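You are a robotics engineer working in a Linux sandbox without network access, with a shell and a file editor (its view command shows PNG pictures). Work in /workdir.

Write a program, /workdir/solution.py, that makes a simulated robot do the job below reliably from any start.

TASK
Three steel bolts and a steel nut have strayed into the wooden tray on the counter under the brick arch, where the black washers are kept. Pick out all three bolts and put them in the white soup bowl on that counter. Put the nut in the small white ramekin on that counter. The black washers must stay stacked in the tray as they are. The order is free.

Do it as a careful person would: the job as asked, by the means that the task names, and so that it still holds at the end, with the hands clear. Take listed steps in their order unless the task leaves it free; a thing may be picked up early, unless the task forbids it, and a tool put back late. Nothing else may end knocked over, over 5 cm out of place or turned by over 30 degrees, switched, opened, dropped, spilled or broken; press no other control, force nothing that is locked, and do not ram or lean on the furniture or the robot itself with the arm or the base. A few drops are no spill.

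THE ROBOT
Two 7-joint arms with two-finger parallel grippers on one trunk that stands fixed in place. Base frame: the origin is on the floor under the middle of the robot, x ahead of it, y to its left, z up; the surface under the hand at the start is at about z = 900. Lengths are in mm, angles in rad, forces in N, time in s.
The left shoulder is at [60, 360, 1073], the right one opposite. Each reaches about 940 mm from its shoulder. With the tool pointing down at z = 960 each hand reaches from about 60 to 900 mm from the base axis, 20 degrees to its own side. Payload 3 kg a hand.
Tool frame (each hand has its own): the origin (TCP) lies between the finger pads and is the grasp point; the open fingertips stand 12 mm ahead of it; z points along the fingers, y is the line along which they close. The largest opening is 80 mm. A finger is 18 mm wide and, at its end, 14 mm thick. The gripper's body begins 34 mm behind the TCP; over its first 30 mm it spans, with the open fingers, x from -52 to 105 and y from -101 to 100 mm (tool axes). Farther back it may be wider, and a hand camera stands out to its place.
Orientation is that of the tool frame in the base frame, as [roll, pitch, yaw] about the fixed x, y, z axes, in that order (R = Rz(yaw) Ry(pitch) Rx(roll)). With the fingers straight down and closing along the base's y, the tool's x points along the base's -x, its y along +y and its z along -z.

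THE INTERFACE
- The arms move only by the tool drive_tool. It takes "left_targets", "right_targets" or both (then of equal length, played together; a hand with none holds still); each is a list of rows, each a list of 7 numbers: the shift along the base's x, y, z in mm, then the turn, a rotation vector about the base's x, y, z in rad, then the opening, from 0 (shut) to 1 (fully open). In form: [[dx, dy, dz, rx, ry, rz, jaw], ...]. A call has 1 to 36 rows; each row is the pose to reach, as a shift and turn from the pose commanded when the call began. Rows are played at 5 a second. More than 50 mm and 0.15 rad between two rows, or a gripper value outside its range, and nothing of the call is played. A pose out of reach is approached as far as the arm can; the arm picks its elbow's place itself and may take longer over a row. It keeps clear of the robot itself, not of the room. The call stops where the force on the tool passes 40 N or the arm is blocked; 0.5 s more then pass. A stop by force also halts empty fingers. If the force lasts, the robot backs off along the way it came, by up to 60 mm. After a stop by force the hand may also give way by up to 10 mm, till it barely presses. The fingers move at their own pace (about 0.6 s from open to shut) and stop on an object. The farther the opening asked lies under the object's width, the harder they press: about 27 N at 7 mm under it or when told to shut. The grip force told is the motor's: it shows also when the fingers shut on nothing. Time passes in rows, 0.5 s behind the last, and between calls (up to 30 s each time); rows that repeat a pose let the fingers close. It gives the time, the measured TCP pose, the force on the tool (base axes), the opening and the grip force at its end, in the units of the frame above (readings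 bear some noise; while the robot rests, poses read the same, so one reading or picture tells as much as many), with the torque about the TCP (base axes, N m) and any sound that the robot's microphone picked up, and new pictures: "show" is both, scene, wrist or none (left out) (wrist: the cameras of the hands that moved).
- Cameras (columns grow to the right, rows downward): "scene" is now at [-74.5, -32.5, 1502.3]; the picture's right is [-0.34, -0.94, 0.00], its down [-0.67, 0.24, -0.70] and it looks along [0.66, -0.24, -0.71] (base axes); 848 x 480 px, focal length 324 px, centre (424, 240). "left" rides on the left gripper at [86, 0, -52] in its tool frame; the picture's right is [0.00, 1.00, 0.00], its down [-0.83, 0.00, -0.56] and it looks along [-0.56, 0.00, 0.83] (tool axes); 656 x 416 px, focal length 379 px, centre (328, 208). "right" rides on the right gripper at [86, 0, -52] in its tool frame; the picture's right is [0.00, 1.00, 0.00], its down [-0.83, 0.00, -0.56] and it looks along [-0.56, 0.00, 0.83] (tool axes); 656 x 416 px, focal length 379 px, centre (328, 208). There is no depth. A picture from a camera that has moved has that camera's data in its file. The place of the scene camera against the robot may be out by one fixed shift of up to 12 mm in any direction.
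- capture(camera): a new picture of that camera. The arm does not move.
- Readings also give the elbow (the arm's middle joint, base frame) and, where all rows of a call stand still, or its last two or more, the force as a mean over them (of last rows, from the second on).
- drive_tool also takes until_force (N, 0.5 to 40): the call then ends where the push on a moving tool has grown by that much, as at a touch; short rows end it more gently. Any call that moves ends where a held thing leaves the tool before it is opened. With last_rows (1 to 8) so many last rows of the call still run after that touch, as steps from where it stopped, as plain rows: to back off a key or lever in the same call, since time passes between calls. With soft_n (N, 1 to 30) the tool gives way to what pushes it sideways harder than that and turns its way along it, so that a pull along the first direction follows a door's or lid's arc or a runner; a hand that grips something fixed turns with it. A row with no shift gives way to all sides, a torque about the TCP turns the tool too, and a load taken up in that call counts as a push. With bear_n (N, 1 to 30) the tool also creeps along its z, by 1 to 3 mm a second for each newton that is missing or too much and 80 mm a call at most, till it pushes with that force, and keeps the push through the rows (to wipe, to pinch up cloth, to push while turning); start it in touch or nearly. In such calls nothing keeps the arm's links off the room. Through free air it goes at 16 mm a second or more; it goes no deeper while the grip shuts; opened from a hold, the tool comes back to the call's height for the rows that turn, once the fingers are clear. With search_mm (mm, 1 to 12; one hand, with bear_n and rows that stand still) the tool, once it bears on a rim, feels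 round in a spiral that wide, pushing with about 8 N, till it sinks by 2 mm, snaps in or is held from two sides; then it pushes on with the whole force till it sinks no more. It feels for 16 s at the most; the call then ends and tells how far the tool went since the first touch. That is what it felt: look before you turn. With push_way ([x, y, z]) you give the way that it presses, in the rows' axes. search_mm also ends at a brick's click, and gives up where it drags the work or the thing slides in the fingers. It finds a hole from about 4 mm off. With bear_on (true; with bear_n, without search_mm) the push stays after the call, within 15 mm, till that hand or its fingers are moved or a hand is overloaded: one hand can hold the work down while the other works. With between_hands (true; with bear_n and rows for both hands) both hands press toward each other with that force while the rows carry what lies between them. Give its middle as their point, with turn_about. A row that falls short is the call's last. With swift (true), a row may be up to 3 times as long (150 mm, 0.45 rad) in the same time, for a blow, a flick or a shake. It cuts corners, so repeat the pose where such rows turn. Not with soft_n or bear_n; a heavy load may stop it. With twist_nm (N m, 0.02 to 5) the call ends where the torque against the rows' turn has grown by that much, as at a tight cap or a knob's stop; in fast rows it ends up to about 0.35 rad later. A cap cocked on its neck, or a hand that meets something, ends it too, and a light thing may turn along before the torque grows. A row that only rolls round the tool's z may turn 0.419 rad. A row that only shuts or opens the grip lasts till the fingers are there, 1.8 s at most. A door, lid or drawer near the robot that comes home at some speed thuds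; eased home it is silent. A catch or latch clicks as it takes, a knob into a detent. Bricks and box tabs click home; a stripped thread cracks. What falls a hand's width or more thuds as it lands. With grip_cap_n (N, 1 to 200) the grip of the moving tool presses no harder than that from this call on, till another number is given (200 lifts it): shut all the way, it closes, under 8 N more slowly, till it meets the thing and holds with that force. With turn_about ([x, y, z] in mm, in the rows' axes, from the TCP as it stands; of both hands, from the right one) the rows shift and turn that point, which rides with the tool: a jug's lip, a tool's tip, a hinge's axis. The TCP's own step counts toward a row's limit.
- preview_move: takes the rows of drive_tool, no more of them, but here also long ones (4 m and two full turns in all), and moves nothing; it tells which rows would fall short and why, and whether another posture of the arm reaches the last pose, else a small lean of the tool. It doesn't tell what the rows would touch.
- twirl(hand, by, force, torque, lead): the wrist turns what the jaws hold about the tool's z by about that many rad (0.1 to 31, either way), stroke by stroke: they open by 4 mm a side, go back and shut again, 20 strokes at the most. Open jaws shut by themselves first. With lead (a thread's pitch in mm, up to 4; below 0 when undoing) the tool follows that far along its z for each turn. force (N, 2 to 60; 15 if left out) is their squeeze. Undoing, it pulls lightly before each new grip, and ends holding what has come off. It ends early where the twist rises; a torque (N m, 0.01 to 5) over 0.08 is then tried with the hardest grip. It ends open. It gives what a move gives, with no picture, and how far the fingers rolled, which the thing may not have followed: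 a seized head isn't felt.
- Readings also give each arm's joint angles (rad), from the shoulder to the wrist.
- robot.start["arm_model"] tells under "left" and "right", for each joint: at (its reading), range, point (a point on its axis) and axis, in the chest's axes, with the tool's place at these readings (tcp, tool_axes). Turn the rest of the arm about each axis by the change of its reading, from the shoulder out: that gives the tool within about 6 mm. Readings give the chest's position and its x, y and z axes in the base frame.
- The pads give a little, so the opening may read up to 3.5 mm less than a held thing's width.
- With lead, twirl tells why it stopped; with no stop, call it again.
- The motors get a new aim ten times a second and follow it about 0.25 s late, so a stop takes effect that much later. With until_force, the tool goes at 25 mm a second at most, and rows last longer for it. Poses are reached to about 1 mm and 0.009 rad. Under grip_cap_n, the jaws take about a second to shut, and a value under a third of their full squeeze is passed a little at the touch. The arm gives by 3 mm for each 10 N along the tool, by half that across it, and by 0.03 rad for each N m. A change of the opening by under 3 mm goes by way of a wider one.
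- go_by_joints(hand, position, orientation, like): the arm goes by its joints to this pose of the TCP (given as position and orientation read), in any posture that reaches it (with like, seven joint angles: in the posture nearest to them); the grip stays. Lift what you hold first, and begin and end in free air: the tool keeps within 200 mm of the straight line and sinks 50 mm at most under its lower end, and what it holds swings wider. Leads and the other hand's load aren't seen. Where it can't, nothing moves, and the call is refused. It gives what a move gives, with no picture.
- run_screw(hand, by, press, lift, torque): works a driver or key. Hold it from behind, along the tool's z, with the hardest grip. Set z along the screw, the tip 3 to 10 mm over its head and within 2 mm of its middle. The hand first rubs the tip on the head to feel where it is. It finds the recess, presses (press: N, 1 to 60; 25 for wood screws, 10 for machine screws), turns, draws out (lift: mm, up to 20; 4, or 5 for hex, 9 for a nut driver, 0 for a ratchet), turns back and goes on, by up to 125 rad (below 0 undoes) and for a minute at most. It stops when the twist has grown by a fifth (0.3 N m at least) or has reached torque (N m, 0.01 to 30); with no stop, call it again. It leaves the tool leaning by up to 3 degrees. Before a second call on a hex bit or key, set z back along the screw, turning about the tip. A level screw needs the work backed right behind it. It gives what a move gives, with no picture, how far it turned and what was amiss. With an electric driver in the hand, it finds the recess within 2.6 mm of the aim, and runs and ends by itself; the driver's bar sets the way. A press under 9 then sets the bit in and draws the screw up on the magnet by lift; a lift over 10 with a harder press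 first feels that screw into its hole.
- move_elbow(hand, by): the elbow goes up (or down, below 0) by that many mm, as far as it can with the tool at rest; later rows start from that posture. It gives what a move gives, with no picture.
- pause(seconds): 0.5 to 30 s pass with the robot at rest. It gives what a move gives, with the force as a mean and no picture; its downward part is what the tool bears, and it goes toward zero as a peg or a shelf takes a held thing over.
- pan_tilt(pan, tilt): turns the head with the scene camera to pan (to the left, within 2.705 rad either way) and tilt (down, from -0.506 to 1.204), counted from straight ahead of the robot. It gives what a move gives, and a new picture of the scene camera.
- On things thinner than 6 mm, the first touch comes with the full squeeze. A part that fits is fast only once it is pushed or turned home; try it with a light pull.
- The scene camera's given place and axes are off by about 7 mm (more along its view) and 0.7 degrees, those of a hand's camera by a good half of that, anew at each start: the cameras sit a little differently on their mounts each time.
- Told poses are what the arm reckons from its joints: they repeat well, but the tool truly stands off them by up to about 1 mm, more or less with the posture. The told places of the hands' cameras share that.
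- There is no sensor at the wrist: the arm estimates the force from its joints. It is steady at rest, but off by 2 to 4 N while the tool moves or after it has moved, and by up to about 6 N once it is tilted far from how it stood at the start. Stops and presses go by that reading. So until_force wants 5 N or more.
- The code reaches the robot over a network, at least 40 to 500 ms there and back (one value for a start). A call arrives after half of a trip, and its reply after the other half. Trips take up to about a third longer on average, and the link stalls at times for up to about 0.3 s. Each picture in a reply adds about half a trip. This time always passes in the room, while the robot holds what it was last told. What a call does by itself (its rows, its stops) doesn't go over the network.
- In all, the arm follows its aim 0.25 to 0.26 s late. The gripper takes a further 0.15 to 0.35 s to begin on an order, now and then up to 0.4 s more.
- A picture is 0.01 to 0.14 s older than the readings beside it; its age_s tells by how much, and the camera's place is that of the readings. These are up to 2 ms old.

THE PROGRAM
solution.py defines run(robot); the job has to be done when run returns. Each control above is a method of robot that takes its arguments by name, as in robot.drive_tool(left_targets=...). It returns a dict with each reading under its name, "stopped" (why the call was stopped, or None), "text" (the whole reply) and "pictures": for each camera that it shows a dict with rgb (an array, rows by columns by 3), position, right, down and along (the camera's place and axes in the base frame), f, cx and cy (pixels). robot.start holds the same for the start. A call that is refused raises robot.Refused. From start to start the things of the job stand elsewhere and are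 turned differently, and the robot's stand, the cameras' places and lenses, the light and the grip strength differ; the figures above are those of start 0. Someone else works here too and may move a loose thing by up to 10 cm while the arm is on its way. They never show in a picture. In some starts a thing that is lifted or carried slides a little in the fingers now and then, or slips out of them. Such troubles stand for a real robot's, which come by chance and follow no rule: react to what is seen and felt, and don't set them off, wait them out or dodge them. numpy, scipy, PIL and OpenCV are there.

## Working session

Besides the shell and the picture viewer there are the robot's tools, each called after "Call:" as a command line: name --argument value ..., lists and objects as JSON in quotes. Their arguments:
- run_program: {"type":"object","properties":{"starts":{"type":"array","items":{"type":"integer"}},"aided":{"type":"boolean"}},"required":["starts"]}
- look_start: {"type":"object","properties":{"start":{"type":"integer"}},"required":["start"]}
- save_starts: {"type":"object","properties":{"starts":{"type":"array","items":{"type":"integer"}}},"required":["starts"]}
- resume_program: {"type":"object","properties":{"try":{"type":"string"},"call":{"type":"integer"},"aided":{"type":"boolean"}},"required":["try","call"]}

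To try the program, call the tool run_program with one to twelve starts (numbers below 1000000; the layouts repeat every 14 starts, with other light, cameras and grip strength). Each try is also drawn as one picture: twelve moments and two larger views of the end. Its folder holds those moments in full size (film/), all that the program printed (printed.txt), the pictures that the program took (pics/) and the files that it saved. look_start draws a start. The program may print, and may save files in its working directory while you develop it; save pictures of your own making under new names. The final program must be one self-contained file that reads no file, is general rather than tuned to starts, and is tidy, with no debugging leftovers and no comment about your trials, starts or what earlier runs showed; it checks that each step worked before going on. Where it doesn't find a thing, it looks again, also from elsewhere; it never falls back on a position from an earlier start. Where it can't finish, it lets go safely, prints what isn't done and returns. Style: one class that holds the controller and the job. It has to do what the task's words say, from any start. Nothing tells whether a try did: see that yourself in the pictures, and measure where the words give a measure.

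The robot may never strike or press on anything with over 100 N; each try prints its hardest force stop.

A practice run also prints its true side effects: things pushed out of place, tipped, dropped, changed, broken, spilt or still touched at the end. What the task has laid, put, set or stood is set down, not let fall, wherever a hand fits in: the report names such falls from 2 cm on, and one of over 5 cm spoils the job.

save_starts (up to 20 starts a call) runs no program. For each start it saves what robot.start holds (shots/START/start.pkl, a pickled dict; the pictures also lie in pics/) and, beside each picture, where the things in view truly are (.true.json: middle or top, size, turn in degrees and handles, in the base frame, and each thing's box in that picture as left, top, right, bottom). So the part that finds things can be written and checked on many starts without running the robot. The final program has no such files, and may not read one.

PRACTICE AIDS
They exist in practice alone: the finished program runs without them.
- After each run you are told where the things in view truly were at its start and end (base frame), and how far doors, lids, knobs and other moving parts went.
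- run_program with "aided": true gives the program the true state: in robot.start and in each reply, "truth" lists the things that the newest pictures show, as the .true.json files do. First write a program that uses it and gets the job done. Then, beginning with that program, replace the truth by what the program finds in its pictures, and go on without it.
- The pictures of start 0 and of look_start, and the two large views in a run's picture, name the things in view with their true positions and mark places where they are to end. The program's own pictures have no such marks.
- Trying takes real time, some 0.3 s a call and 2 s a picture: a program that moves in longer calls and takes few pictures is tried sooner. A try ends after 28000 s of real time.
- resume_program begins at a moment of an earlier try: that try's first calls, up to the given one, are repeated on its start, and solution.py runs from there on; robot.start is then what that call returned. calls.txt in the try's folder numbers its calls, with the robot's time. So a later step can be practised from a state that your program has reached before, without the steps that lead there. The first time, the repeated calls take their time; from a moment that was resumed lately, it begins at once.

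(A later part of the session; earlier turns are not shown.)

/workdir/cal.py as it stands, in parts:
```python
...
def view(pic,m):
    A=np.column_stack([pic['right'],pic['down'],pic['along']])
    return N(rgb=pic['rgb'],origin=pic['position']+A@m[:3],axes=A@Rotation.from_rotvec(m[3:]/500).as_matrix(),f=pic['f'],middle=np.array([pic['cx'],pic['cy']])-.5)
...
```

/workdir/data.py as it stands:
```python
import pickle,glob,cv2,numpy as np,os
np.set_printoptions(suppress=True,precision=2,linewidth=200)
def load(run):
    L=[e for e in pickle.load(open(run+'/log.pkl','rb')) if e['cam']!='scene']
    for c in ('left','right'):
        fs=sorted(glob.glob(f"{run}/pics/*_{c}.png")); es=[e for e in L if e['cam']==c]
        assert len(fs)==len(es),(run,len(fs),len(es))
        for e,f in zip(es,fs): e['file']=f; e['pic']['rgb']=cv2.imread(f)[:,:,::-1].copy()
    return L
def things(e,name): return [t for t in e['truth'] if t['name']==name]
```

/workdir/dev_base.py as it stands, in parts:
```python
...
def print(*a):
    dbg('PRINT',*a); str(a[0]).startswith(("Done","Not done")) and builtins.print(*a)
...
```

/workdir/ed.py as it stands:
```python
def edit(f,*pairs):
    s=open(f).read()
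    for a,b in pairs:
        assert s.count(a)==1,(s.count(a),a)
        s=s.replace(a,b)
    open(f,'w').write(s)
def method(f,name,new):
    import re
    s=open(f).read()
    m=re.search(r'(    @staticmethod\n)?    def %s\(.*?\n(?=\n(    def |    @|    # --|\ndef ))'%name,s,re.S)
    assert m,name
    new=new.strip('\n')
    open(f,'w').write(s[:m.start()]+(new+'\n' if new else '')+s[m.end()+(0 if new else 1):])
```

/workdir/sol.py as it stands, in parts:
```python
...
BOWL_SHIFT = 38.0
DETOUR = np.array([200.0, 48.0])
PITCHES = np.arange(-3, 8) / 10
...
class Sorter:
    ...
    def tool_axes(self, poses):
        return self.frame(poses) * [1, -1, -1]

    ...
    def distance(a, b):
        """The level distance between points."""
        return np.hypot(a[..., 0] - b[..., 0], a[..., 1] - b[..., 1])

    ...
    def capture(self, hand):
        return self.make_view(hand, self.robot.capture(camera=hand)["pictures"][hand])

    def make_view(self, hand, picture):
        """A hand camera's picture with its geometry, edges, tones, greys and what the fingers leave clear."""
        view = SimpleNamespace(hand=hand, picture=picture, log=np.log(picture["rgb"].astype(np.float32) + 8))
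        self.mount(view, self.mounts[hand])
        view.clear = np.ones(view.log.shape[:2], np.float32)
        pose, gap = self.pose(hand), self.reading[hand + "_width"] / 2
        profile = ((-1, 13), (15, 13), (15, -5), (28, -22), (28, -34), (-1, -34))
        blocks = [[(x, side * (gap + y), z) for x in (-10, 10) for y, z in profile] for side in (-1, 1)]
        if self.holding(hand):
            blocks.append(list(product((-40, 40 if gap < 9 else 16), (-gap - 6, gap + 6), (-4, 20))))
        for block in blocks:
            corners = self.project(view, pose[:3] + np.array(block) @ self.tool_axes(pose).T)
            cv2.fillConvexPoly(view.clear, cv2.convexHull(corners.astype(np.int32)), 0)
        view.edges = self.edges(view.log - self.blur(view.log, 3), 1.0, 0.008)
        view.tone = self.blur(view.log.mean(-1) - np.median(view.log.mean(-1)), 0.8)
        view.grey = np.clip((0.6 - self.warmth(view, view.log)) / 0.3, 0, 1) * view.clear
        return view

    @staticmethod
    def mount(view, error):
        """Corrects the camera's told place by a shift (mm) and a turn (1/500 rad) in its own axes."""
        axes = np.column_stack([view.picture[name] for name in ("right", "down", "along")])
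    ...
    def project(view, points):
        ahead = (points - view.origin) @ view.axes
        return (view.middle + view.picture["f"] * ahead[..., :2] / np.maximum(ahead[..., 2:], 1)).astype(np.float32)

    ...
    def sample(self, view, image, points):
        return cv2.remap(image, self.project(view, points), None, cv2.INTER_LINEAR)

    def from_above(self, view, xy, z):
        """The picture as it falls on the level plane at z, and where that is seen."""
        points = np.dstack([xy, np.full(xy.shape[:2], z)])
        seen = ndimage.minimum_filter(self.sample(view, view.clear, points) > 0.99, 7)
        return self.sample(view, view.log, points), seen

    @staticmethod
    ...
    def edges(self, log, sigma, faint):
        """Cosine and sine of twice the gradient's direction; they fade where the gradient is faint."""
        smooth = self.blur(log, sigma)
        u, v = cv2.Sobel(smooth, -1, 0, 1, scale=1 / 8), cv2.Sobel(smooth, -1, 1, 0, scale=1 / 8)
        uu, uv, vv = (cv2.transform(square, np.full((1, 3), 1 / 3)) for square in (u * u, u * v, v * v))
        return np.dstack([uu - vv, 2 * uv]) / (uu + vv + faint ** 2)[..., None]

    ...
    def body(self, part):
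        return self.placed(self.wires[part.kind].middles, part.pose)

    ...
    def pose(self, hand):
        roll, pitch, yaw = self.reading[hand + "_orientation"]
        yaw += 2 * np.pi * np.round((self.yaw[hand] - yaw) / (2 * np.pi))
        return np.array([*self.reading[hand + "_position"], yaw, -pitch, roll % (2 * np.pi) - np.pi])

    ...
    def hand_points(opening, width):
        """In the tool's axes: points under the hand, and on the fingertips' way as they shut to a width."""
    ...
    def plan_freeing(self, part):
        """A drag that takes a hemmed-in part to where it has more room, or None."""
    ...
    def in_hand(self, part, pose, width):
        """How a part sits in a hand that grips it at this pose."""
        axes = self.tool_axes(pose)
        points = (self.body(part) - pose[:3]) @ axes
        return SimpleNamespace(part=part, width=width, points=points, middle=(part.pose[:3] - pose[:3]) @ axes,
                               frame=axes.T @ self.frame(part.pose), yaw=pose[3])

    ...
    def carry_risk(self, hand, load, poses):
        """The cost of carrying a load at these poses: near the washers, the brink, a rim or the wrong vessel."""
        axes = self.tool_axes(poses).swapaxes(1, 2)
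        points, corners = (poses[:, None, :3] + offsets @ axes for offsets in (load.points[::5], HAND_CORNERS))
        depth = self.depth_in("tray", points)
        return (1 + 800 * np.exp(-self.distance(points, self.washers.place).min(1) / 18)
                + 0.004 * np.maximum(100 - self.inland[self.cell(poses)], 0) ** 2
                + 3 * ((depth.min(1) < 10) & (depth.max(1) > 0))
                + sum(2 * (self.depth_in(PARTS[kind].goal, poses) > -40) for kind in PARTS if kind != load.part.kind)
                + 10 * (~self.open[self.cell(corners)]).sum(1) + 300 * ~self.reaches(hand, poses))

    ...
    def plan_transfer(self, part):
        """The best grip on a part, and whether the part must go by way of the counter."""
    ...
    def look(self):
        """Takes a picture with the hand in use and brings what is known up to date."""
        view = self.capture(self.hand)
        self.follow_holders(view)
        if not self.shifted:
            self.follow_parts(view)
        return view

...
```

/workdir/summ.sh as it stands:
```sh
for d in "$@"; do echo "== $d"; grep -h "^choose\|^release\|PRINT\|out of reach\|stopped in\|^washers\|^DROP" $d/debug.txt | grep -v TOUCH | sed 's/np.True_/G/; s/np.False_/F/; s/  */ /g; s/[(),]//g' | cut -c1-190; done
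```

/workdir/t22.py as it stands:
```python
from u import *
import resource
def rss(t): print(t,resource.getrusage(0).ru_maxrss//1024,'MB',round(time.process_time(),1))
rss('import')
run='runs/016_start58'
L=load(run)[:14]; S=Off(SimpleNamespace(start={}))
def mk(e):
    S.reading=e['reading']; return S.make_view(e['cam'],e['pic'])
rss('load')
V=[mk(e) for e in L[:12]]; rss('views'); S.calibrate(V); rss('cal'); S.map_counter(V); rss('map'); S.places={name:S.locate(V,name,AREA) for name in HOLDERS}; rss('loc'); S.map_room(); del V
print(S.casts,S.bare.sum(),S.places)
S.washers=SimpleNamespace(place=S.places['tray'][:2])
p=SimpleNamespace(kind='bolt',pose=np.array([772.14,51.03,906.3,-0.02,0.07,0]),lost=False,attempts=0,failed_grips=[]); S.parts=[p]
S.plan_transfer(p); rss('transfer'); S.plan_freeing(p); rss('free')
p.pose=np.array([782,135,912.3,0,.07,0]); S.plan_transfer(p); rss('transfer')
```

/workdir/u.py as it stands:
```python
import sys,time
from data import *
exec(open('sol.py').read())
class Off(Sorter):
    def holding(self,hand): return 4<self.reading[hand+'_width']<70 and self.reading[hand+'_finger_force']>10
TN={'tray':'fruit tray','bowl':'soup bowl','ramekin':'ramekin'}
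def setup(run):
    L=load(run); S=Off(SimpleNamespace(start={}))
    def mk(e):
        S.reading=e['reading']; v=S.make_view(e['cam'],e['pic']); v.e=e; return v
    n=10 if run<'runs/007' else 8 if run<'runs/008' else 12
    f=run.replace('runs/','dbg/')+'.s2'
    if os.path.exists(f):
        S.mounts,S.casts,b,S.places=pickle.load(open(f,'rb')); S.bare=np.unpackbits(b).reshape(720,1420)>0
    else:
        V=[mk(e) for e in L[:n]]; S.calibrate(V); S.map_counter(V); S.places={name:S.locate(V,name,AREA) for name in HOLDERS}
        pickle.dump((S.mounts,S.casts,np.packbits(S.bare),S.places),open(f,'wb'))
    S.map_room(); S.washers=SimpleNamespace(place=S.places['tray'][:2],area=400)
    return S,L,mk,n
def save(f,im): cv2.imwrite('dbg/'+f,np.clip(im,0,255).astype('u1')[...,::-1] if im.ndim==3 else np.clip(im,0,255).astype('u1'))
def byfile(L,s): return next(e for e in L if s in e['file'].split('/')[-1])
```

View /workdir/dbg/m.png

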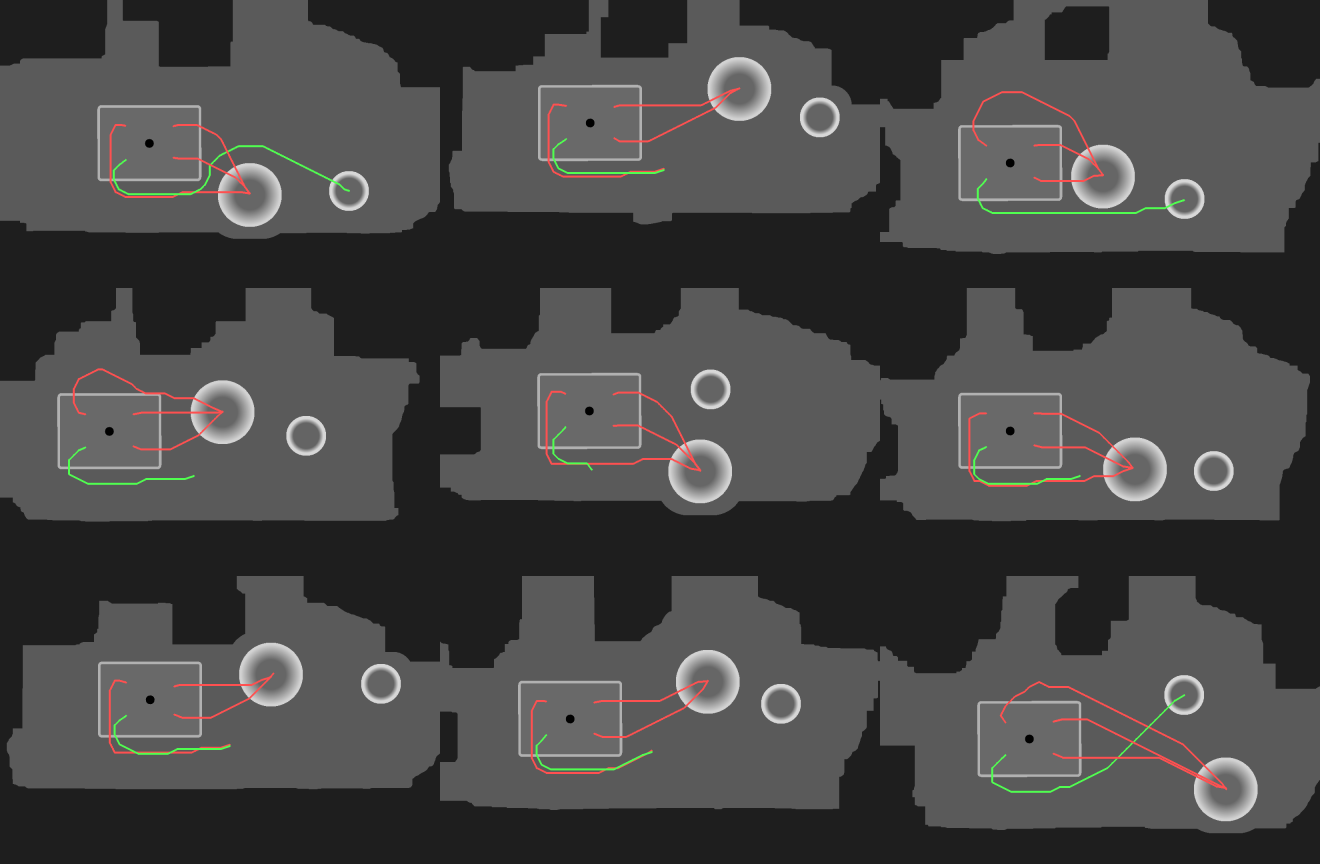

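```bash
cd /workdir && cat > e7.py <<'E'
from ed import *
edit('sol.py',
('1 + 800 * np.exp(-self.distance(points, self.washers.place).min(1) / 18)','1 + 1200 * np.exp(-self.distance(points, self.washers.place).min(1) / 13)'),
('DETOUR = np.array([200.0, 48.0])','DETOUR = np.array([132.0, 48.0])'))
E
python3 e7.py; python3 t23.py 016_start55 016_start43 016_start50 016_start58 016_start60 011_start31 010_start38 011_start34 013_start47 | grep "(40, 60"
cat > t26.py <<'E'
from u import *
S,L,mk,n=setup('runs/016_start43'); c=S.places['tray'][:2]; rng=np.random.default_rng(1)
v=mk(L[3]); print({k:(x.dtype,x.nbytes>>10) for k,x in vars(v).items() if hasattr(x,'nbytes') and x.nbytes>1e4})
cases=[(30,17,-.05)]
while len(cases)<14:
    q=(*rng.uniform(-45,45,2),rng.uniform(-3,3)); p=SimpleNamespace(kind='bolt',pose=np.array([*(c+q[:2]),912.3,q[2],.07,0]))
    if 11<S.distance(S.body(p),c).min()<22: cases.append(q)
for q in cases:
    p=SimpleNamespace(kind='bolt',pose=np.array([*(c+q[:2]),912.3,q[2],.07,0]),lost=False,attempts=0,failed_grips=[]); S.parts=[p]
    g,relay=S.plan_transfer(p)
    if g:
        skew=(g.pose[3]-q[2]+np.pi/2)%np.pi-np.pi/2; ld=S.in_hand(p,g.pose,10)
        pts=g.pose[:3]+S.hand_points(g.opening,g.width)@S.tool_axes(g.pose).T
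        print(np.array(q),'gap %.0f'%(S.distance(S.body(p),c).min()-11),g.hand,relay,'skew %.2f open %.0f cost %.0f'%(skew,g.opening,g.cost),g.pose[4:],ld.middle,'finger gap %.0f'%(S.distance(pts[pts[:,2]<926],c).min()-11))
    else:
        d=S.plan_freeing(p); print(np.array(q),'drag',d and (d.shift[:2],d.pose[:2]-c))
E
python3 t26.py
```

```text
016_start55 bolt (40, 60) left False closest 56 inland 98 len 537 rows 26 reach 1.00 t 0.0
016_start43 bolt (40, 60) left True closest 56 inland 97 len 468 rows 22 reach 1.00 t 0.0
016_start50 bolt (40, 60) left False closest 56 inland 98 len 506 rows 24 reach 1.00 t 0.0
016_start58 bolt (40, 60) left False closest 56 inland 84 len 469 rows 22 reach 1.00 t 0.0
016_start60 bolt (40, 60) left False closest 56 inland 100 len 579 rows 28 reach 1.00 t 0.0
011_start31 bolt (40, 60) left False closest 56 inland 95 len 593 rows 27 reach 1.00 t 0.0
010_start38 bolt (40, 60) left True closest 56 inland 99 len 495 rows 24 reach 1.00 t 0.0
011_start34 bolt (40, 60) left True closest 56 inland 98 len 502 rows 25 reach 1.00 t 0.0
013_start47 bolt (40, 60) right False closest 56 inland 97 len 780 rows 35 reach 1.00 t 0.1
{'log': (dtype('float32'), 3198), 'clear': (dtype('float32'), 1066), 'edges': (dtype('float32'), 2132), 'tone': (dtype('float32'), 1066), 'grey': (dtype('float32'), 1066)}
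[30.   17.   -0.05] gap 3 left True skew 0.00 open 36 cost 4 [0.1 0. ] [-4.13  0.    8.17] finger gap 14
[ 1.06 40.54 -2.14] gap 2 left True skew 0.00 open 36 cost 3 [0. 0.] [ 3.99 -0.    7.7 ] finger gap 11
[ 40.38 -16.94  -0.46] gap 3 left True skew 0.00 open 36 cost 8 [0.2 0. ] [-4.39 -0.    8.55] finger gap 29
[29.49 -8.17  0.3 ] gap 1 right False skew 0.00 open 36 cost 23 [0.6 0. ] [-6.06  0.    8.8 ] finger gap 12
[-26.69 -21.39   1.5 ] gap 5 right False skew 0.00 open 36 cost 28 [-0.3  0. ] [-10.51   0.    13.53] finger gap 14
[41.55 20.23  0.25] gap 5 right False skew 0.00 open 36 cost 30 [0.7 0. ] [-0.38  0.   13.64] finger gap 22
[  1.45 -34.57   0.74] gap 6 right False skew 0.00 open 36 cost 20 [0.3 0. ] [10.51  0.   13.53] finger gap 13
[24.9  10.17  2.5 ] gap 6 left True skew 0.00 open 36 cost 29 [-0.2  0. ] [20.03 -0.    5.38] finger gap 15
[-20.34 -44.36   0.87] gap 7 right False skew 0.00 open 36 cost 16 [-0.2  0. ] [ 4.39 -0.    8.6 ] finger gap 22
[19.79 30.2  -1.31] gap 7 left True skew 0.00 open 36 cost 13 [0. 0.] [-11.97   0.     7.7 ] finger gap 16
[-25.63  12.54   1.83] gap 6 left True skew 0.00 open 36 cost 5 [0. 0.] [-9.98 -0.    7.7 ] finger gap 9
[35.52 -6.96  0.54] gap 8 right False skew 0.00 open 36 cost 24 [0.6 0. ] [-11.    -0.     5.42] finger gap 13
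[-42.8   15.61   2.51] gap 5 left True skew 0.00 open 36 cost 3 [0. 0.] [ 3.99 -0.    7.7 ] finger gap 28
[29.41 34.7   0.96] gap 4 right False skew -0.35 open 45 cost 38 [0.7 0. ] [-3.43  0.   11.07] finger gap 19
```

View /workdir/dbg/m.png

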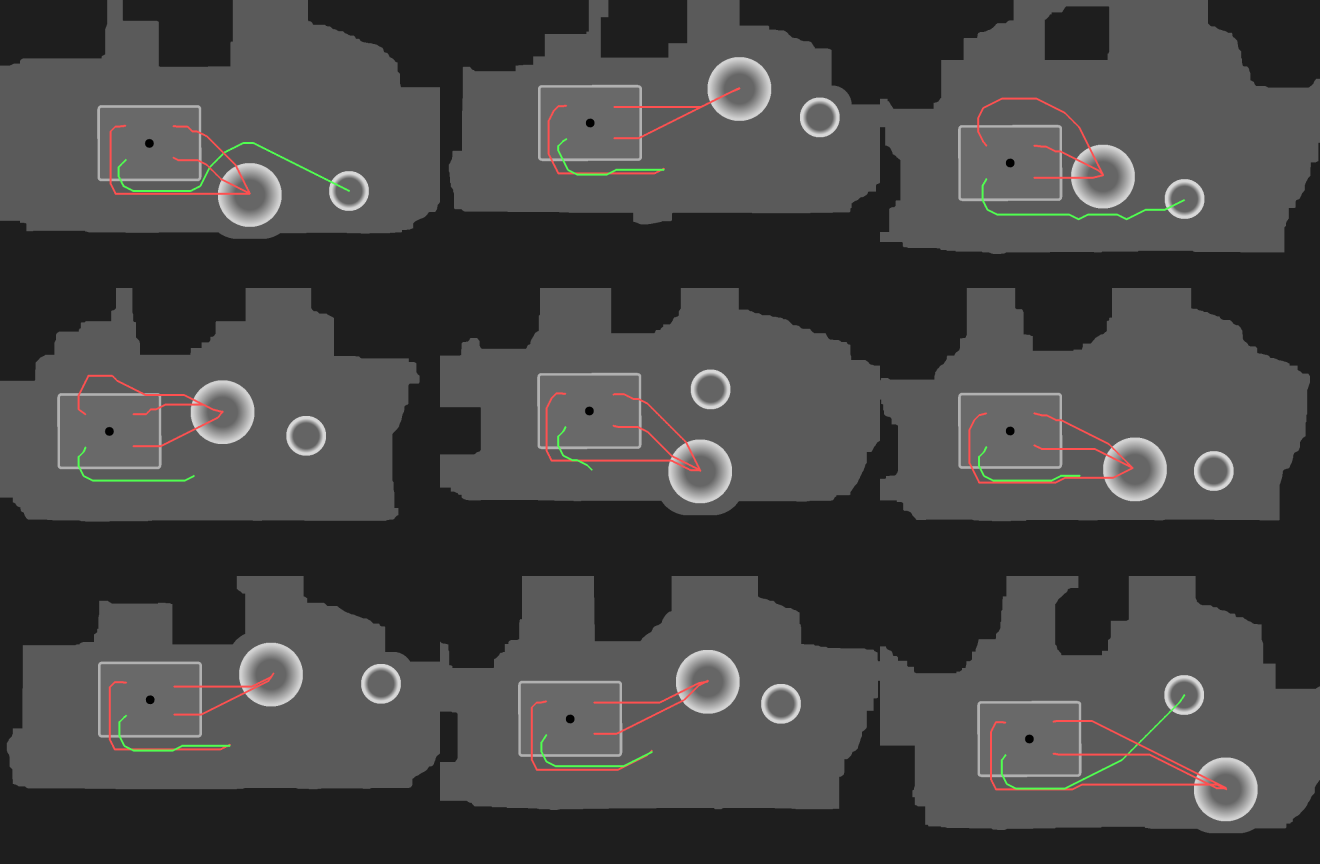

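```bash
cd /workdir && cat > e8.py <<'E'
from ed import *
edit('sol.py',
('''"""A hand camera's picture with its geometry, edges, tones, greys and what the fingers leave clear."""''',
 '''"""A hand camera's picture with its geometry and a mask of what the fingers leave clear."""'''),
('''        view.edges = self.edges(view.log - self.blur''','''        return view

    def describe(self, view):
        """Adds to a view what parts are told by: its edges, its tones and where it is grey."""
        view.edges = self.edges(view.log - self.blur'''),
('''        view = self.capture(self.hand)
''','''        view = self.describe(self.capture(self.hand))
'''),
('''        points = np.dstack([xy, np.full(xy.shape[:2], z)])
        seen = ndimage.minimum_filter(self.sample(view, view.clear, points) > 0.99, 7)
        return self.sample(view, view.log, points), seen
''','''        pixels = np.array([self.project(view, np.column_stack([row, np.full(len(row), z)])) for row in xy])
        log, clear = (cv2.remap(image, pixels, None, cv2.INTER_LINEAR) for image in (view.log, view.clear))
        return log, ndimage.minimum_filter(clear > 0.99, 7)
'''))
edit('u.py',("v=S.make_view(e['cam'],e['pic']);","v=S.describe(S.make_view(e['cam'],e['pic']));"))
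E
python3 e8.py && python3 t22.py; awk 'length>120{print FNR": "length}' sol.py; cat sol.py dev_base.py dev_u.py > solution.py
```

```text
import 96 MB 0.6
load 160 MB 1.3
views 171 MB 1.4
cal 241 MB 10.3
map 289 MB 14.1
loc 289 MB 17.5
{'left': np.float32(0.049366277), 'right': np.float32(0.14741117)} 387229 {'tray': array([741.5, 196. ,   0. ]), 'bowl': array([789., -87.,   0.]), 'ramekin': array([ 730., -296.,    0.])}
transfer 289 MB 18.6
free 289 MB 19.8
transfer 289 MB 21.9
```

Call:
run_program --starts '[2003,2005,2011,2008,103,106]' --aided true

```text
start 2003: the program ran to its end; ended at 339 s after 149 calls; force stops 0; side effects: none; picture: runs/020_start2003/film.png
truly, at the start (base frame, mm): bolt middle [832.0, 155.0, 912.0], turned 180.0 degrees; soup bowl middle [878.0, -280.0, 924.0], turned 24.0 degrees; bolt middle [752.0, 35.0, 912.0], turned 180.0 degrees; bolt middle [832.0, 35.0, 912.0], turned 180.0 degrees; nut middle [752.0, 155.0, 911.0], turned 180.0 degrees; ramekin middle [807.0, -481.0, 925.0], turned 60.0 degrees; tap washer middle [792.0, 95.0, 909.0], turned 180.0 degrees; tap washer middle [792.0, 95.0, 915.0], turned 180.0 degrees; tap washer middle [792.0, 95.0, 921.0], turned 180.0 degrees; batter jug middle [709.0, 402.0, 955.0], turned 150.0 degrees; fruit tray middle [792.0, 95.0, 917.0], turned 180.0 degrees; wafer iron switch middle [910.0, 332.0, 927.0], turned to -11.0 degrees (shut -11.0, open 11.0)
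truly, at the end (base frame, mm): bolt middle [879.0, -278.0, 911.0], turned 175.0 degrees; soup bowl middle [878.0, -280.0, 924.0], turned 24.0 degrees; bolt middle [871.0, -296.0, 911.0], turned 173.0 degrees; bolt middle [878.0, -261.0, 911.0], turned 177.0 degrees; ramekin middle [807.0, -481.0, 925.0], turned 60.0 degrees; tap washer middle [792.0, 95.0, 921.0], turned 180.0 degrees; batter jug middle [709.0, 402.0, 955.0], turned 150.0 degrees
truly, parts that move: wafer iron switch turns from -11 (shut) to 11 (open) degrees: -11 at the start, -11 to -11 on the way, -11 at the end; wafer iron lid turns from 0 (shut) to 92 (open) degrees: -0 at the start, -0 to -0 on the way, -0 at the end; blender dial turns from 0 (shut) to 100 (open) degrees: 0 at the start, 0 to 0 on the way, 0 at the end; air fryer heat knob turns from 0 (shut) to 150 (open) degrees: 0 at the start, 0 to 0 on the way, 0 at the end; air fryer basket slides from 0 (shut) to 160 (open) mm: 0 at the start, 0 to 0 on the way, 0 at the end; air fryer timer turns from 0 (shut) to 240 (open) degrees: 0 at the start, 0 to 0 on the way, 0 at the end
Done: the bolts and the nut are in their vessels.

start 2005: the program ran to its end; ended at 316 s after 131 calls; force stops 0; side effects: none; picture: runs/020_start2005/film.png
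truly, at the start (base frame, mm): bolt middle [782.0, 205.0, 912.0], turned 180.0 degrees; soup bowl middle [645.0, -167.0, 924.0], turned -129.0 degrees; bolt middle [702.0, 85.0, 912.0], turned 180.0 degrees; bolt middle [782.0, 85.0, 912.0], turned 180.0 degrees; nut middle [702.0, 205.0, 911.0], turned -180.0 degrees; ramekin middle [641.0, -364.0, 925.0], turned 75.0 degrees; tap washer middle [742.0, 145.0, 909.0], turned -180.0 degrees; tap washer middle [742.0, 145.0, 915.0], turned 180.0 degrees; tap washer middle [742.0, 145.0, 921.0], turned 180.0 degrees; batter jug middle [659.0, 452.0, 955.0], turned 150.0 degrees; blender dial middle [920.0, -492.0, 987.0], turned to 0.0 degrees (shut 0.0, open 100.0)
truly, at the end (base frame, mm): bolt middle [646.0, -162.0, 911.0], turned 152.0 degrees; soup bowl middle [645.0, -167.0, 924.0], turned -129.0 degrees; bolt middle [636.0, -181.0, 911.0], turned 148.0 degrees; bolt middle [651.0, -146.0, 911.0], turned 160.0 degrees; nut middle [641.0, -365.0, 909.0], turned 175.0 degrees; ramekin middle [641.0, -364.0, 925.0], turned 75.0 degrees; tap washer middle [742.0, 145.0, 921.0], turned -180.0 degrees; batter jug middle [659.0, 452.0, 955.0], turned 150.0 degrees; air fryer heat knob middle [880.0, -762.0, 1135.0], turned to 0.0 degrees (shut 0.0, open 150.0)
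truly, parts that move: blender dial turns from 0 (shut) to 100 (open) degrees: 0 at the start, 0 to 0 on the way, 0 at the end; wafer iron switch turns from -11 (shut) to 11 (open) degrees: -11 at the start, -11 to -11 on the way, -11 at the end; wafer iron lid turns from 0 (shut) to 92 (open) degrees: -0 at the start, -0 to -0 on the way, -0 at the end; air fryer heat knob turns from 0 (shut) to 150 (open) degrees: 0 at the start, 0 to 0 on the way, 0 at the end; air fryer timer turns from 0 (shut) to 240 (open) degrees: 0 at the start, 0 to 0 on the way, 0 at the end
Done: the bolts and the nut are in their vessels.

start 2011: the program ran to its end; ended at 449 s after 191 calls; force stops 0; side effects: none; picture: runs/020_start2011/film.png
truly, at the start (base frame, mm): bolt middle [832.0, 255.0, 912.0], turned 180.0 degrees; soup bowl middle [917.0, -191.0, 924.0], turned 141.0 degrees; bolt middle [752.0, 135.0, 912.0], turned 180.0 degrees; bolt middle [832.0, 135.0, 912.0], turned 180.0 degrees; nut middle [752.0, 255.0, 911.0], turned 180.0 degrees; ramekin middle [661.0, -327.0, 925.0], turned -33.0 degrees; tap washer middle [792.0, 195.0, 909.0], turned 180.0 degrees; tap washer middle [792.0, 195.0, 915.0], turned 180.0 degrees; tap washer middle [792.0, 195.0, 921.0], turned 180.0 degrees; batter jug middle [709.0, 502.0, 955.0], turned 150.0 degrees; fruit tray middle [792.0, 195.0, 917.0], turned 180.0 degrees
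truly, at the end (base frame, mm): bolt middle [917.0, -168.0, 914.0], turned -179.0 degrees; soup bowl middle [917.0, -191.0, 924.0], turned 141.0 degrees; bolt middle [912.0, -183.0, 911.0], turned 180.0 degrees; bolt middle [912.0, -203.0, 911.0], turned -176.0 degrees; nut middle [657.0, -320.0, 909.0], turned 81.0 degrees; ramekin middle [661.0, -327.0, 925.0], turned -33.0 degrees; tap washer middle [792.0, 195.0, 921.0], turned 180.0 degrees; batter jug middle [709.0, 502.0, 955.0], turned 150.0 degrees
truly, parts that move: wafer iron switch turns from -11 (shut) to 11 (open) degrees: -11 at the start, -11 to -11 on the way, -11 at the end; wafer iron lid turns from 0 (shut) to 92 (open) degrees: -0 at the start, -0 to -0 on the way, -0 at the end; blender dial turns from 0 (shut) to 100 (open) degrees: 0 at the start, 0 to 0 on the way, 0 at the end; air fryer heat knob turns from 0 (shut) to 150 (open) degrees: 0 at the start, 0 to 0 on the way, 0 at the end; air fryer timer turns from 0 (shut) to 240 (open) degrees: 0 at the start, 0 to 0 on the way, 0 at the end
Done: the bolts and the nut are in their vessels.

start 2008: the program ran to its end; ended at 414 s after 153 calls; force stops 0; side effects: none; picture: runs/020_start2008/film.png
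truly, at the start (base frame, mm): bolt middle [782.0, 205.0, 912.0], turned 180.0 degrees; soup bowl middle [835.0, -199.0, 924.0], turned 89.0 degrees; bolt middle [702.0, 85.0, 912.0], turned 180.0 degrees; bolt middle [782.0, 85.0, 912.0], turned 180.0 degrees; nut middle [702.0, 205.0, 911.0], turned 180.0 degrees; ramekin middle [780.0, -382.0, 925.0], turned 88.0 degrees; tap washer middle [742.0, 145.0, 909.0], turned 180.0 degrees; tap washer middle [742.0, 145.0, 915.0], turned 180.0 degrees; tap washer middle [742.0, 145.0, 921.0], turned 180.0 degrees; batter jug middle [659.0, 452.0, 955.0], turned 150.0 degrees; fruit tray middle [742.0, 145.0, 917.0], turned 180.0 degrees; wafer iron switch middle [860.0, 382.0, 927.0], turned to -11.0 degrees (shut -11.0, open 11.0)
truly, at the end (base frame, mm): bolt middle [830.0, -200.0, 911.0], turned -176.0 degrees; soup bowl middle [835.0, -199.0, 924.0], turned 89.0 degrees; bolt middle [833.0, -181.0, 911.0], turned -175.0 degrees; bolt middle [833.0, -216.0, 911.0], turned 175.0 degrees; nut middle [781.0, -382.0, 909.0], turned 159.0 degrees; ramekin middle [780.0, -382.0, 925.0], turned 88.0 degrees; tap washer middle [742.0, 145.0, 921.0], turned 180.0 degrees; batter jug middle [659.0, 452.0, 955.0], turned 150.0 degrees; air fryer heat knob middle [880.0, -763.0, 1135.0], turned to 0.0 degrees (shut 0.0, open 150.0)
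truly, parts that move: wafer iron switch turns from -11 (shut) to 11 (open) degrees: -11 at the start, -11 to -11 on the way, -11 at the end; wafer iron lid turns from 0 (shut) to 92 (open) degrees: -0 at the start, -0 to -0 on the way, -0 at the end; blender dial turns from 0 (shut) to 100 (open) degrees: 0 at the start, 0 to 0 on the way, 0 at the end; air fryer heat knob turns from 0 (shut) to 150 (open) degrees: 0 at the start, 0 to 0 on the way, 0 at the end; air fryer timer turns from 0 (shut) to 240 (open) degrees: 0 at the start, 0 to 0 on the way, 0 at the end
Done: the bolts and the nut are in their vessels.

start 103: the program ran to its end; ended at 285 s after 125 calls; force stops 0; side effects: none; picture: runs/020_start103/film.png
truly, at the start (base frame, mm): bolt middle [732.0, 155.0, 912.0], turned 180.0 degrees; soup bowl middle [566.0, -395.0, 924.0], turned 110.0 degrees; bolt middle [652.0, 35.0, 912.0], turned 180.0 degrees; bolt middle [732.0, 35.0, 912.0], turned 180.0 degrees; nut middle [652.0, 155.0, 911.0], turned 180.0 degrees; ramekin middle [802.0, -291.0, 925.0], turned -122.0 degrees; tap washer middle [692.0, 95.0, 909.0], turned 180.0 degrees; tap washer middle [692.0, 95.0, 915.0], turned 180.0 degrees; tap washer middle [692.0, 95.0, 921.0], turned 180.0 degrees; batter jug middle [609.0, 402.0, 955.0], turned 150.0 degrees; fruit tray middle [692.0, 95.0, 917.0], turned 180.0 degrees; wafer iron switch middle [810.0, 332.0, 927.0], turned to -11.0 degrees (shut -11.0, open 11.0); wafer iron lid middle [936.0, 320.0, 977.0], turned to -0.0 degrees (shut 0.0, open 92.0)
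truly, at the end (base frame, mm): bolt middle [566.0, -392.0, 920.0], turned -178.0 degrees; soup bowl middle [566.0, -395.0, 924.0], turned 110.0 degrees; bolt middle [578.0, -393.0, 911.0], turned 86.0 degrees; bolt middle [553.0, -388.0, 911.0], turned 71.0 degrees; nut middle [801.0, -292.0, 909.0], turned -176.0 degrees; ramekin middle [802.0, -291.0, 925.0], turned -122.0 degrees; tap washer middle [692.0, 95.0, 909.0], turned 180.0 degrees; tap washer middle [692.0, 95.0, 915.0], turned 180.0 degrees; tap washer middle [692.0, 95.0, 921.0], turned 180.0 degrees; batter jug middle [609.0, 402.0, 955.0], turned 150.0 degrees; air fryer heat knob middle [830.0, -813.0, 1135.0], turned to 0.0 degrees (shut 0.0, open 150.0); blender dial middle [870.0, -543.0, 987.0], turned to 0.0 degrees (shut 0.0, open 100.0)
truly, parts that move: wafer iron switch turns from -11 (shut) to 11 (open) degrees: -11 at the start, -11 to -11 on the way, -11 at the end; wafer iron lid turns from 0 (shut) to 92 (open) degrees: -0 at the start, -0 to -0 on the way, -0 at the end; scale pan slides from 0 (shut) to 20 (open) mm: 0 at the start, 0 to 0 on the way, 0 at the end; scale needle turns from 0 (shut) to 365 (open) degrees: 0 at the start, 0 to 0 on the way, 0 at the end; blender dial turns from 0 (shut) to 100 (open) degrees: 0 at the start, 0 to 0 on the way, 0 at the end; air fryer heat knob turns from 0 (shut) to 150 (open) degrees: 0 at the start, 0 to 0 on the way, 0 at the end
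Done: the bolts and the nut are in their vessels.

start 106: the program ran to its end; ended at 235 s after 100 calls; force stops 0; side effects: none; picture: runs/020_start106/film.png
truly, at the start (base frame, mm): bolt middle [732.0, 205.0, 912.0], turned 180.0 degrees; soup bowl middle [657.0, -87.0, 924.0], turned -4.0 degrees; bolt middle [652.0, 85.0, 912.0], turned 180.0 degrees; bolt middle [732.0, 85.0, 912.0], turned 180.0 degrees; nut middle [652.0, 205.0, 911.0], turned 180.0 degrees; ramekin middle [601.0, -291.0, 925.0], turned -64.0 degrees; tap washer middle [692.0, 145.0, 909.0], turned 180.0 degrees; tap washer middle [692.0, 145.0, 915.0], turned 180.0 degrees; tap washer middle [692.0, 145.0, 921.0], turned 180.0 degrees; batter jug middle [609.0, 452.0, 955.0], turned 150.0 degrees; wafer iron switch middle [810.0, 382.0, 927.0], turned to -11.0 degrees (shut -11.0, open 11.0); fruit tray middle [692.0, 145.0, 917.0], turned 180.0 degrees; wafer iron lid middle [936.0, 370.0, 977.0], turned to -0.0 degrees (shut 0.0, open 92.0); wafer iron middle [940.0, 370.0, 930.0], turned -90.0 degrees
truly, at the end (base frame, mm): bolt middle [657.0, -91.0, 911.0], turned 174.0 degrees; soup bowl middle [657.0, -87.0, 924.0], turned -4.0 degrees; bolt middle [655.0, -74.0, 911.0], turned -178.0 degrees; bolt middle [651.0, -105.0, 911.0], turned 165.0 degrees; nut middle [604.0, -293.0, 909.0], turned 107.0 degrees; ramekin middle [601.0, -291.0, 925.0], turned -65.0 degrees; tap washer middle [692.0, 145.0, 921.0], turned 180.0 degrees; batter jug middle [609.0, 452.0, 955.0], turned 150.0 degrees; air fryer heat knob middle [830.0, -763.0, 1135.0], turned to 0.0 degrees (shut 0.0, open 150.0); air fryer timer middle [800.0, -829.0, 1135.0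], turned to 0.0 degrees (shut 0.0, open 240.0); blender lid middle [950.0, -535.0, 1267.0], turned -118.0 degrees; blender dial middle [870.0, -493.0, 987.0], turned to 0.0 degrees (shut 0.0, open 100.0)
truly, parts that move: wafer iron switch turns from -11 (shut) to 11 (open) degrees: -11 at the start, -11 to -11 on the way, -11 at the end; wafer iron lid turns from 0 (shut) to 92 (open) degrees: -0 at the start, -0 to -0 on the way, -0 at the end; air fryer heat knob turns from 0 (shut) to 150 (open) degrees: 0 at the start, 0 to 0 on the way, 0 at the end; air fryer timer turns from 0 (shut) to 240 (open) degrees: 0 at the start, 0 to 0 on the way, 0 at the end; blender dial turns from 0 (shut) to 100 (open) degrees: 0 at the start, 0 to 0 on the way, 0 at the end
Done: the bolts and the nut are in their vessels.
```

```bash
cd /workdir && cp sol.py solution.py; for d in runs/020_*; do echo == $d; grep -B1 "slipped" $d/debug.txt | grep "^   \[" | cut -c1-110; grep "stopped in\|out of reach\|short" $d/debug.txt | grep -v "TOUCH\|left the\|leaves\|held" | cut -c1-220 | head -5; done; bash summ.sh runs/020_start2011 | cut -c1-130
```

```text
== runs/020_start103
   [46 t=118.3] r 18 [630.2, -243.6, 975.9] [-3.138, -0.005, -0.08] [0.4, -2.7, -0.2] 0.0 16.7 stopped in row 
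== runs/020_start106
== runs/020_start2003
   [32 t=84.7] r 5 [832.3, 35.8, 976.3] [3.14, -0.499, -0.002] [-1.1, 0.0, 0.5] 0.0 28.9 
== runs/020_start2005
== runs/020_start2008
== runs/020_start2011
   [31 t=77.3] l 5 [836.6, 135.1, 976.8] [-3.141, -0.103, -0.004] [-3.4, -2.5, -0.1] 0.0 15.0 
   [114 t=261.6] l 5 [752.6, 255.7, 976.7] [-3.14, 0.002, 0.524] [-2.5, -1.8, -1.4] 0.0 15.7 
   [150 t=343.9] r 6 [687.9, -31.3, 976.0] [-3.141, -0.002, -0.156] [0.4, 1.8, -1.7] 0.0 16.2 
== runs/020_start2011
washers [794. 195.] dtype=float32 np.int64393 [1.5 0. ]
choose bolt [832.64 134.56 912.3 -0. 0.07 0. ] 'left' [835.93 134.55 920.84 -0.  0.1  0. ] 36 4.2 G RELAY 2.2
PRINT The bolt slipped out of the fingers.
choose bolt [832.11 130.77 912.3 -0.01 0.07 0. ] 'right' [821.88 129.32 922.98 0.34 0.7  0. ] 45.1 40.2 G 2.3
release [ 901.17 -210.28 931.42 0.3 0.5 0. ] fall 6.3 pile 6.3
choose bolt [752.6 135.21 912.3 -0. 0.07 0. ] 'right' [753.86 135.21 922.56 -0.  0.4  0. ] 36 14.6 G 2.9
release [ 916.87 -174.69 934.56 0.15 0.5 0. ] fall 12.6 pile 4.0
choose bolt [832.01 254.32 912.3 -0.01 0.07 0. ] 'left' [836.  254.27 920.  -0.01 0.  0. ] 36 1.3 G RELAY 2.4
release [693.77 -30.28 916.52 -0. 0. 0. ] fall 2.1 pile 2.1
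choose bolt [690.68 -29.5 906.42 -0.01 0.07 0. ] 'right' [693.97 -29.54 914.84 -0.01 0.1  0. ] 36 3.8 G 2.6
release [ 915.98 -174.63 934.56 -0.15 0.5 0. ] fall 13.4 pile 13.0
choose nut [751.81 255.6 911. 0. 1.57 0. ] 'left' [751.81 255.6  920.  0.52 0.  0. ] 47.0 7.0 G RELAY 1.7
PRINT The nut slipped out of the fingers.
choose nut [758.37 307.07 911. 0.32 1.57 0. ] None 0.9
PRINT There is no room to grip the nut; drawing it into the open.
PRINT drag left [754.64 299.66 929. 1.2 0. 0. ] [ -0. -35.] 5
PRINT dragged True
PRINT Looking for a nut.
choose nut [758.54 271.92 911. 0.36 1.57 0. ] 'left' [758.54 271.92 920.  0.88 0.  0. ] 47.0 7.8 G RELAY 1.8
release [689.13 -29.35 917.05 0.9 0. 0. ] fall 2.0 pile 2.0
choose nut [689.14 -29.67 905.05 0.37 1.57 0. ] 'right' [689.14 -29.67 914.  -0.15 0.  0. ] 47.0 6.2 G 3.6
PRINT The nut slipped out of the fingers.
choose nut [753.31 51.36 905. 0.3 1.57 0. ] None 1.0
PRINT There is no room to grip the nut; drawing it into the open.
PRINT drag left [755.78 43.44 923. 1.05 0. 0. ] [ -0. -35.] 5
PRINT dragged True
PRINT Looking for a nut.
choose nut [753.69 22.05 905.55 -0.86 1.58 0.11] 'right' [753.9  21.38 914.84 -1.27 -0.1  0. ] 47.05094756158535 11.9 G 3.1
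release [ 659.72 -326.99 930. -1.2 0. 0. ] fall 9.6 pile 1.2
washers [794. 195.] dtype=float32 np.int64391 [1.5 0. ]
PRINT Done: the bolts and the nut are in their vessels.
```

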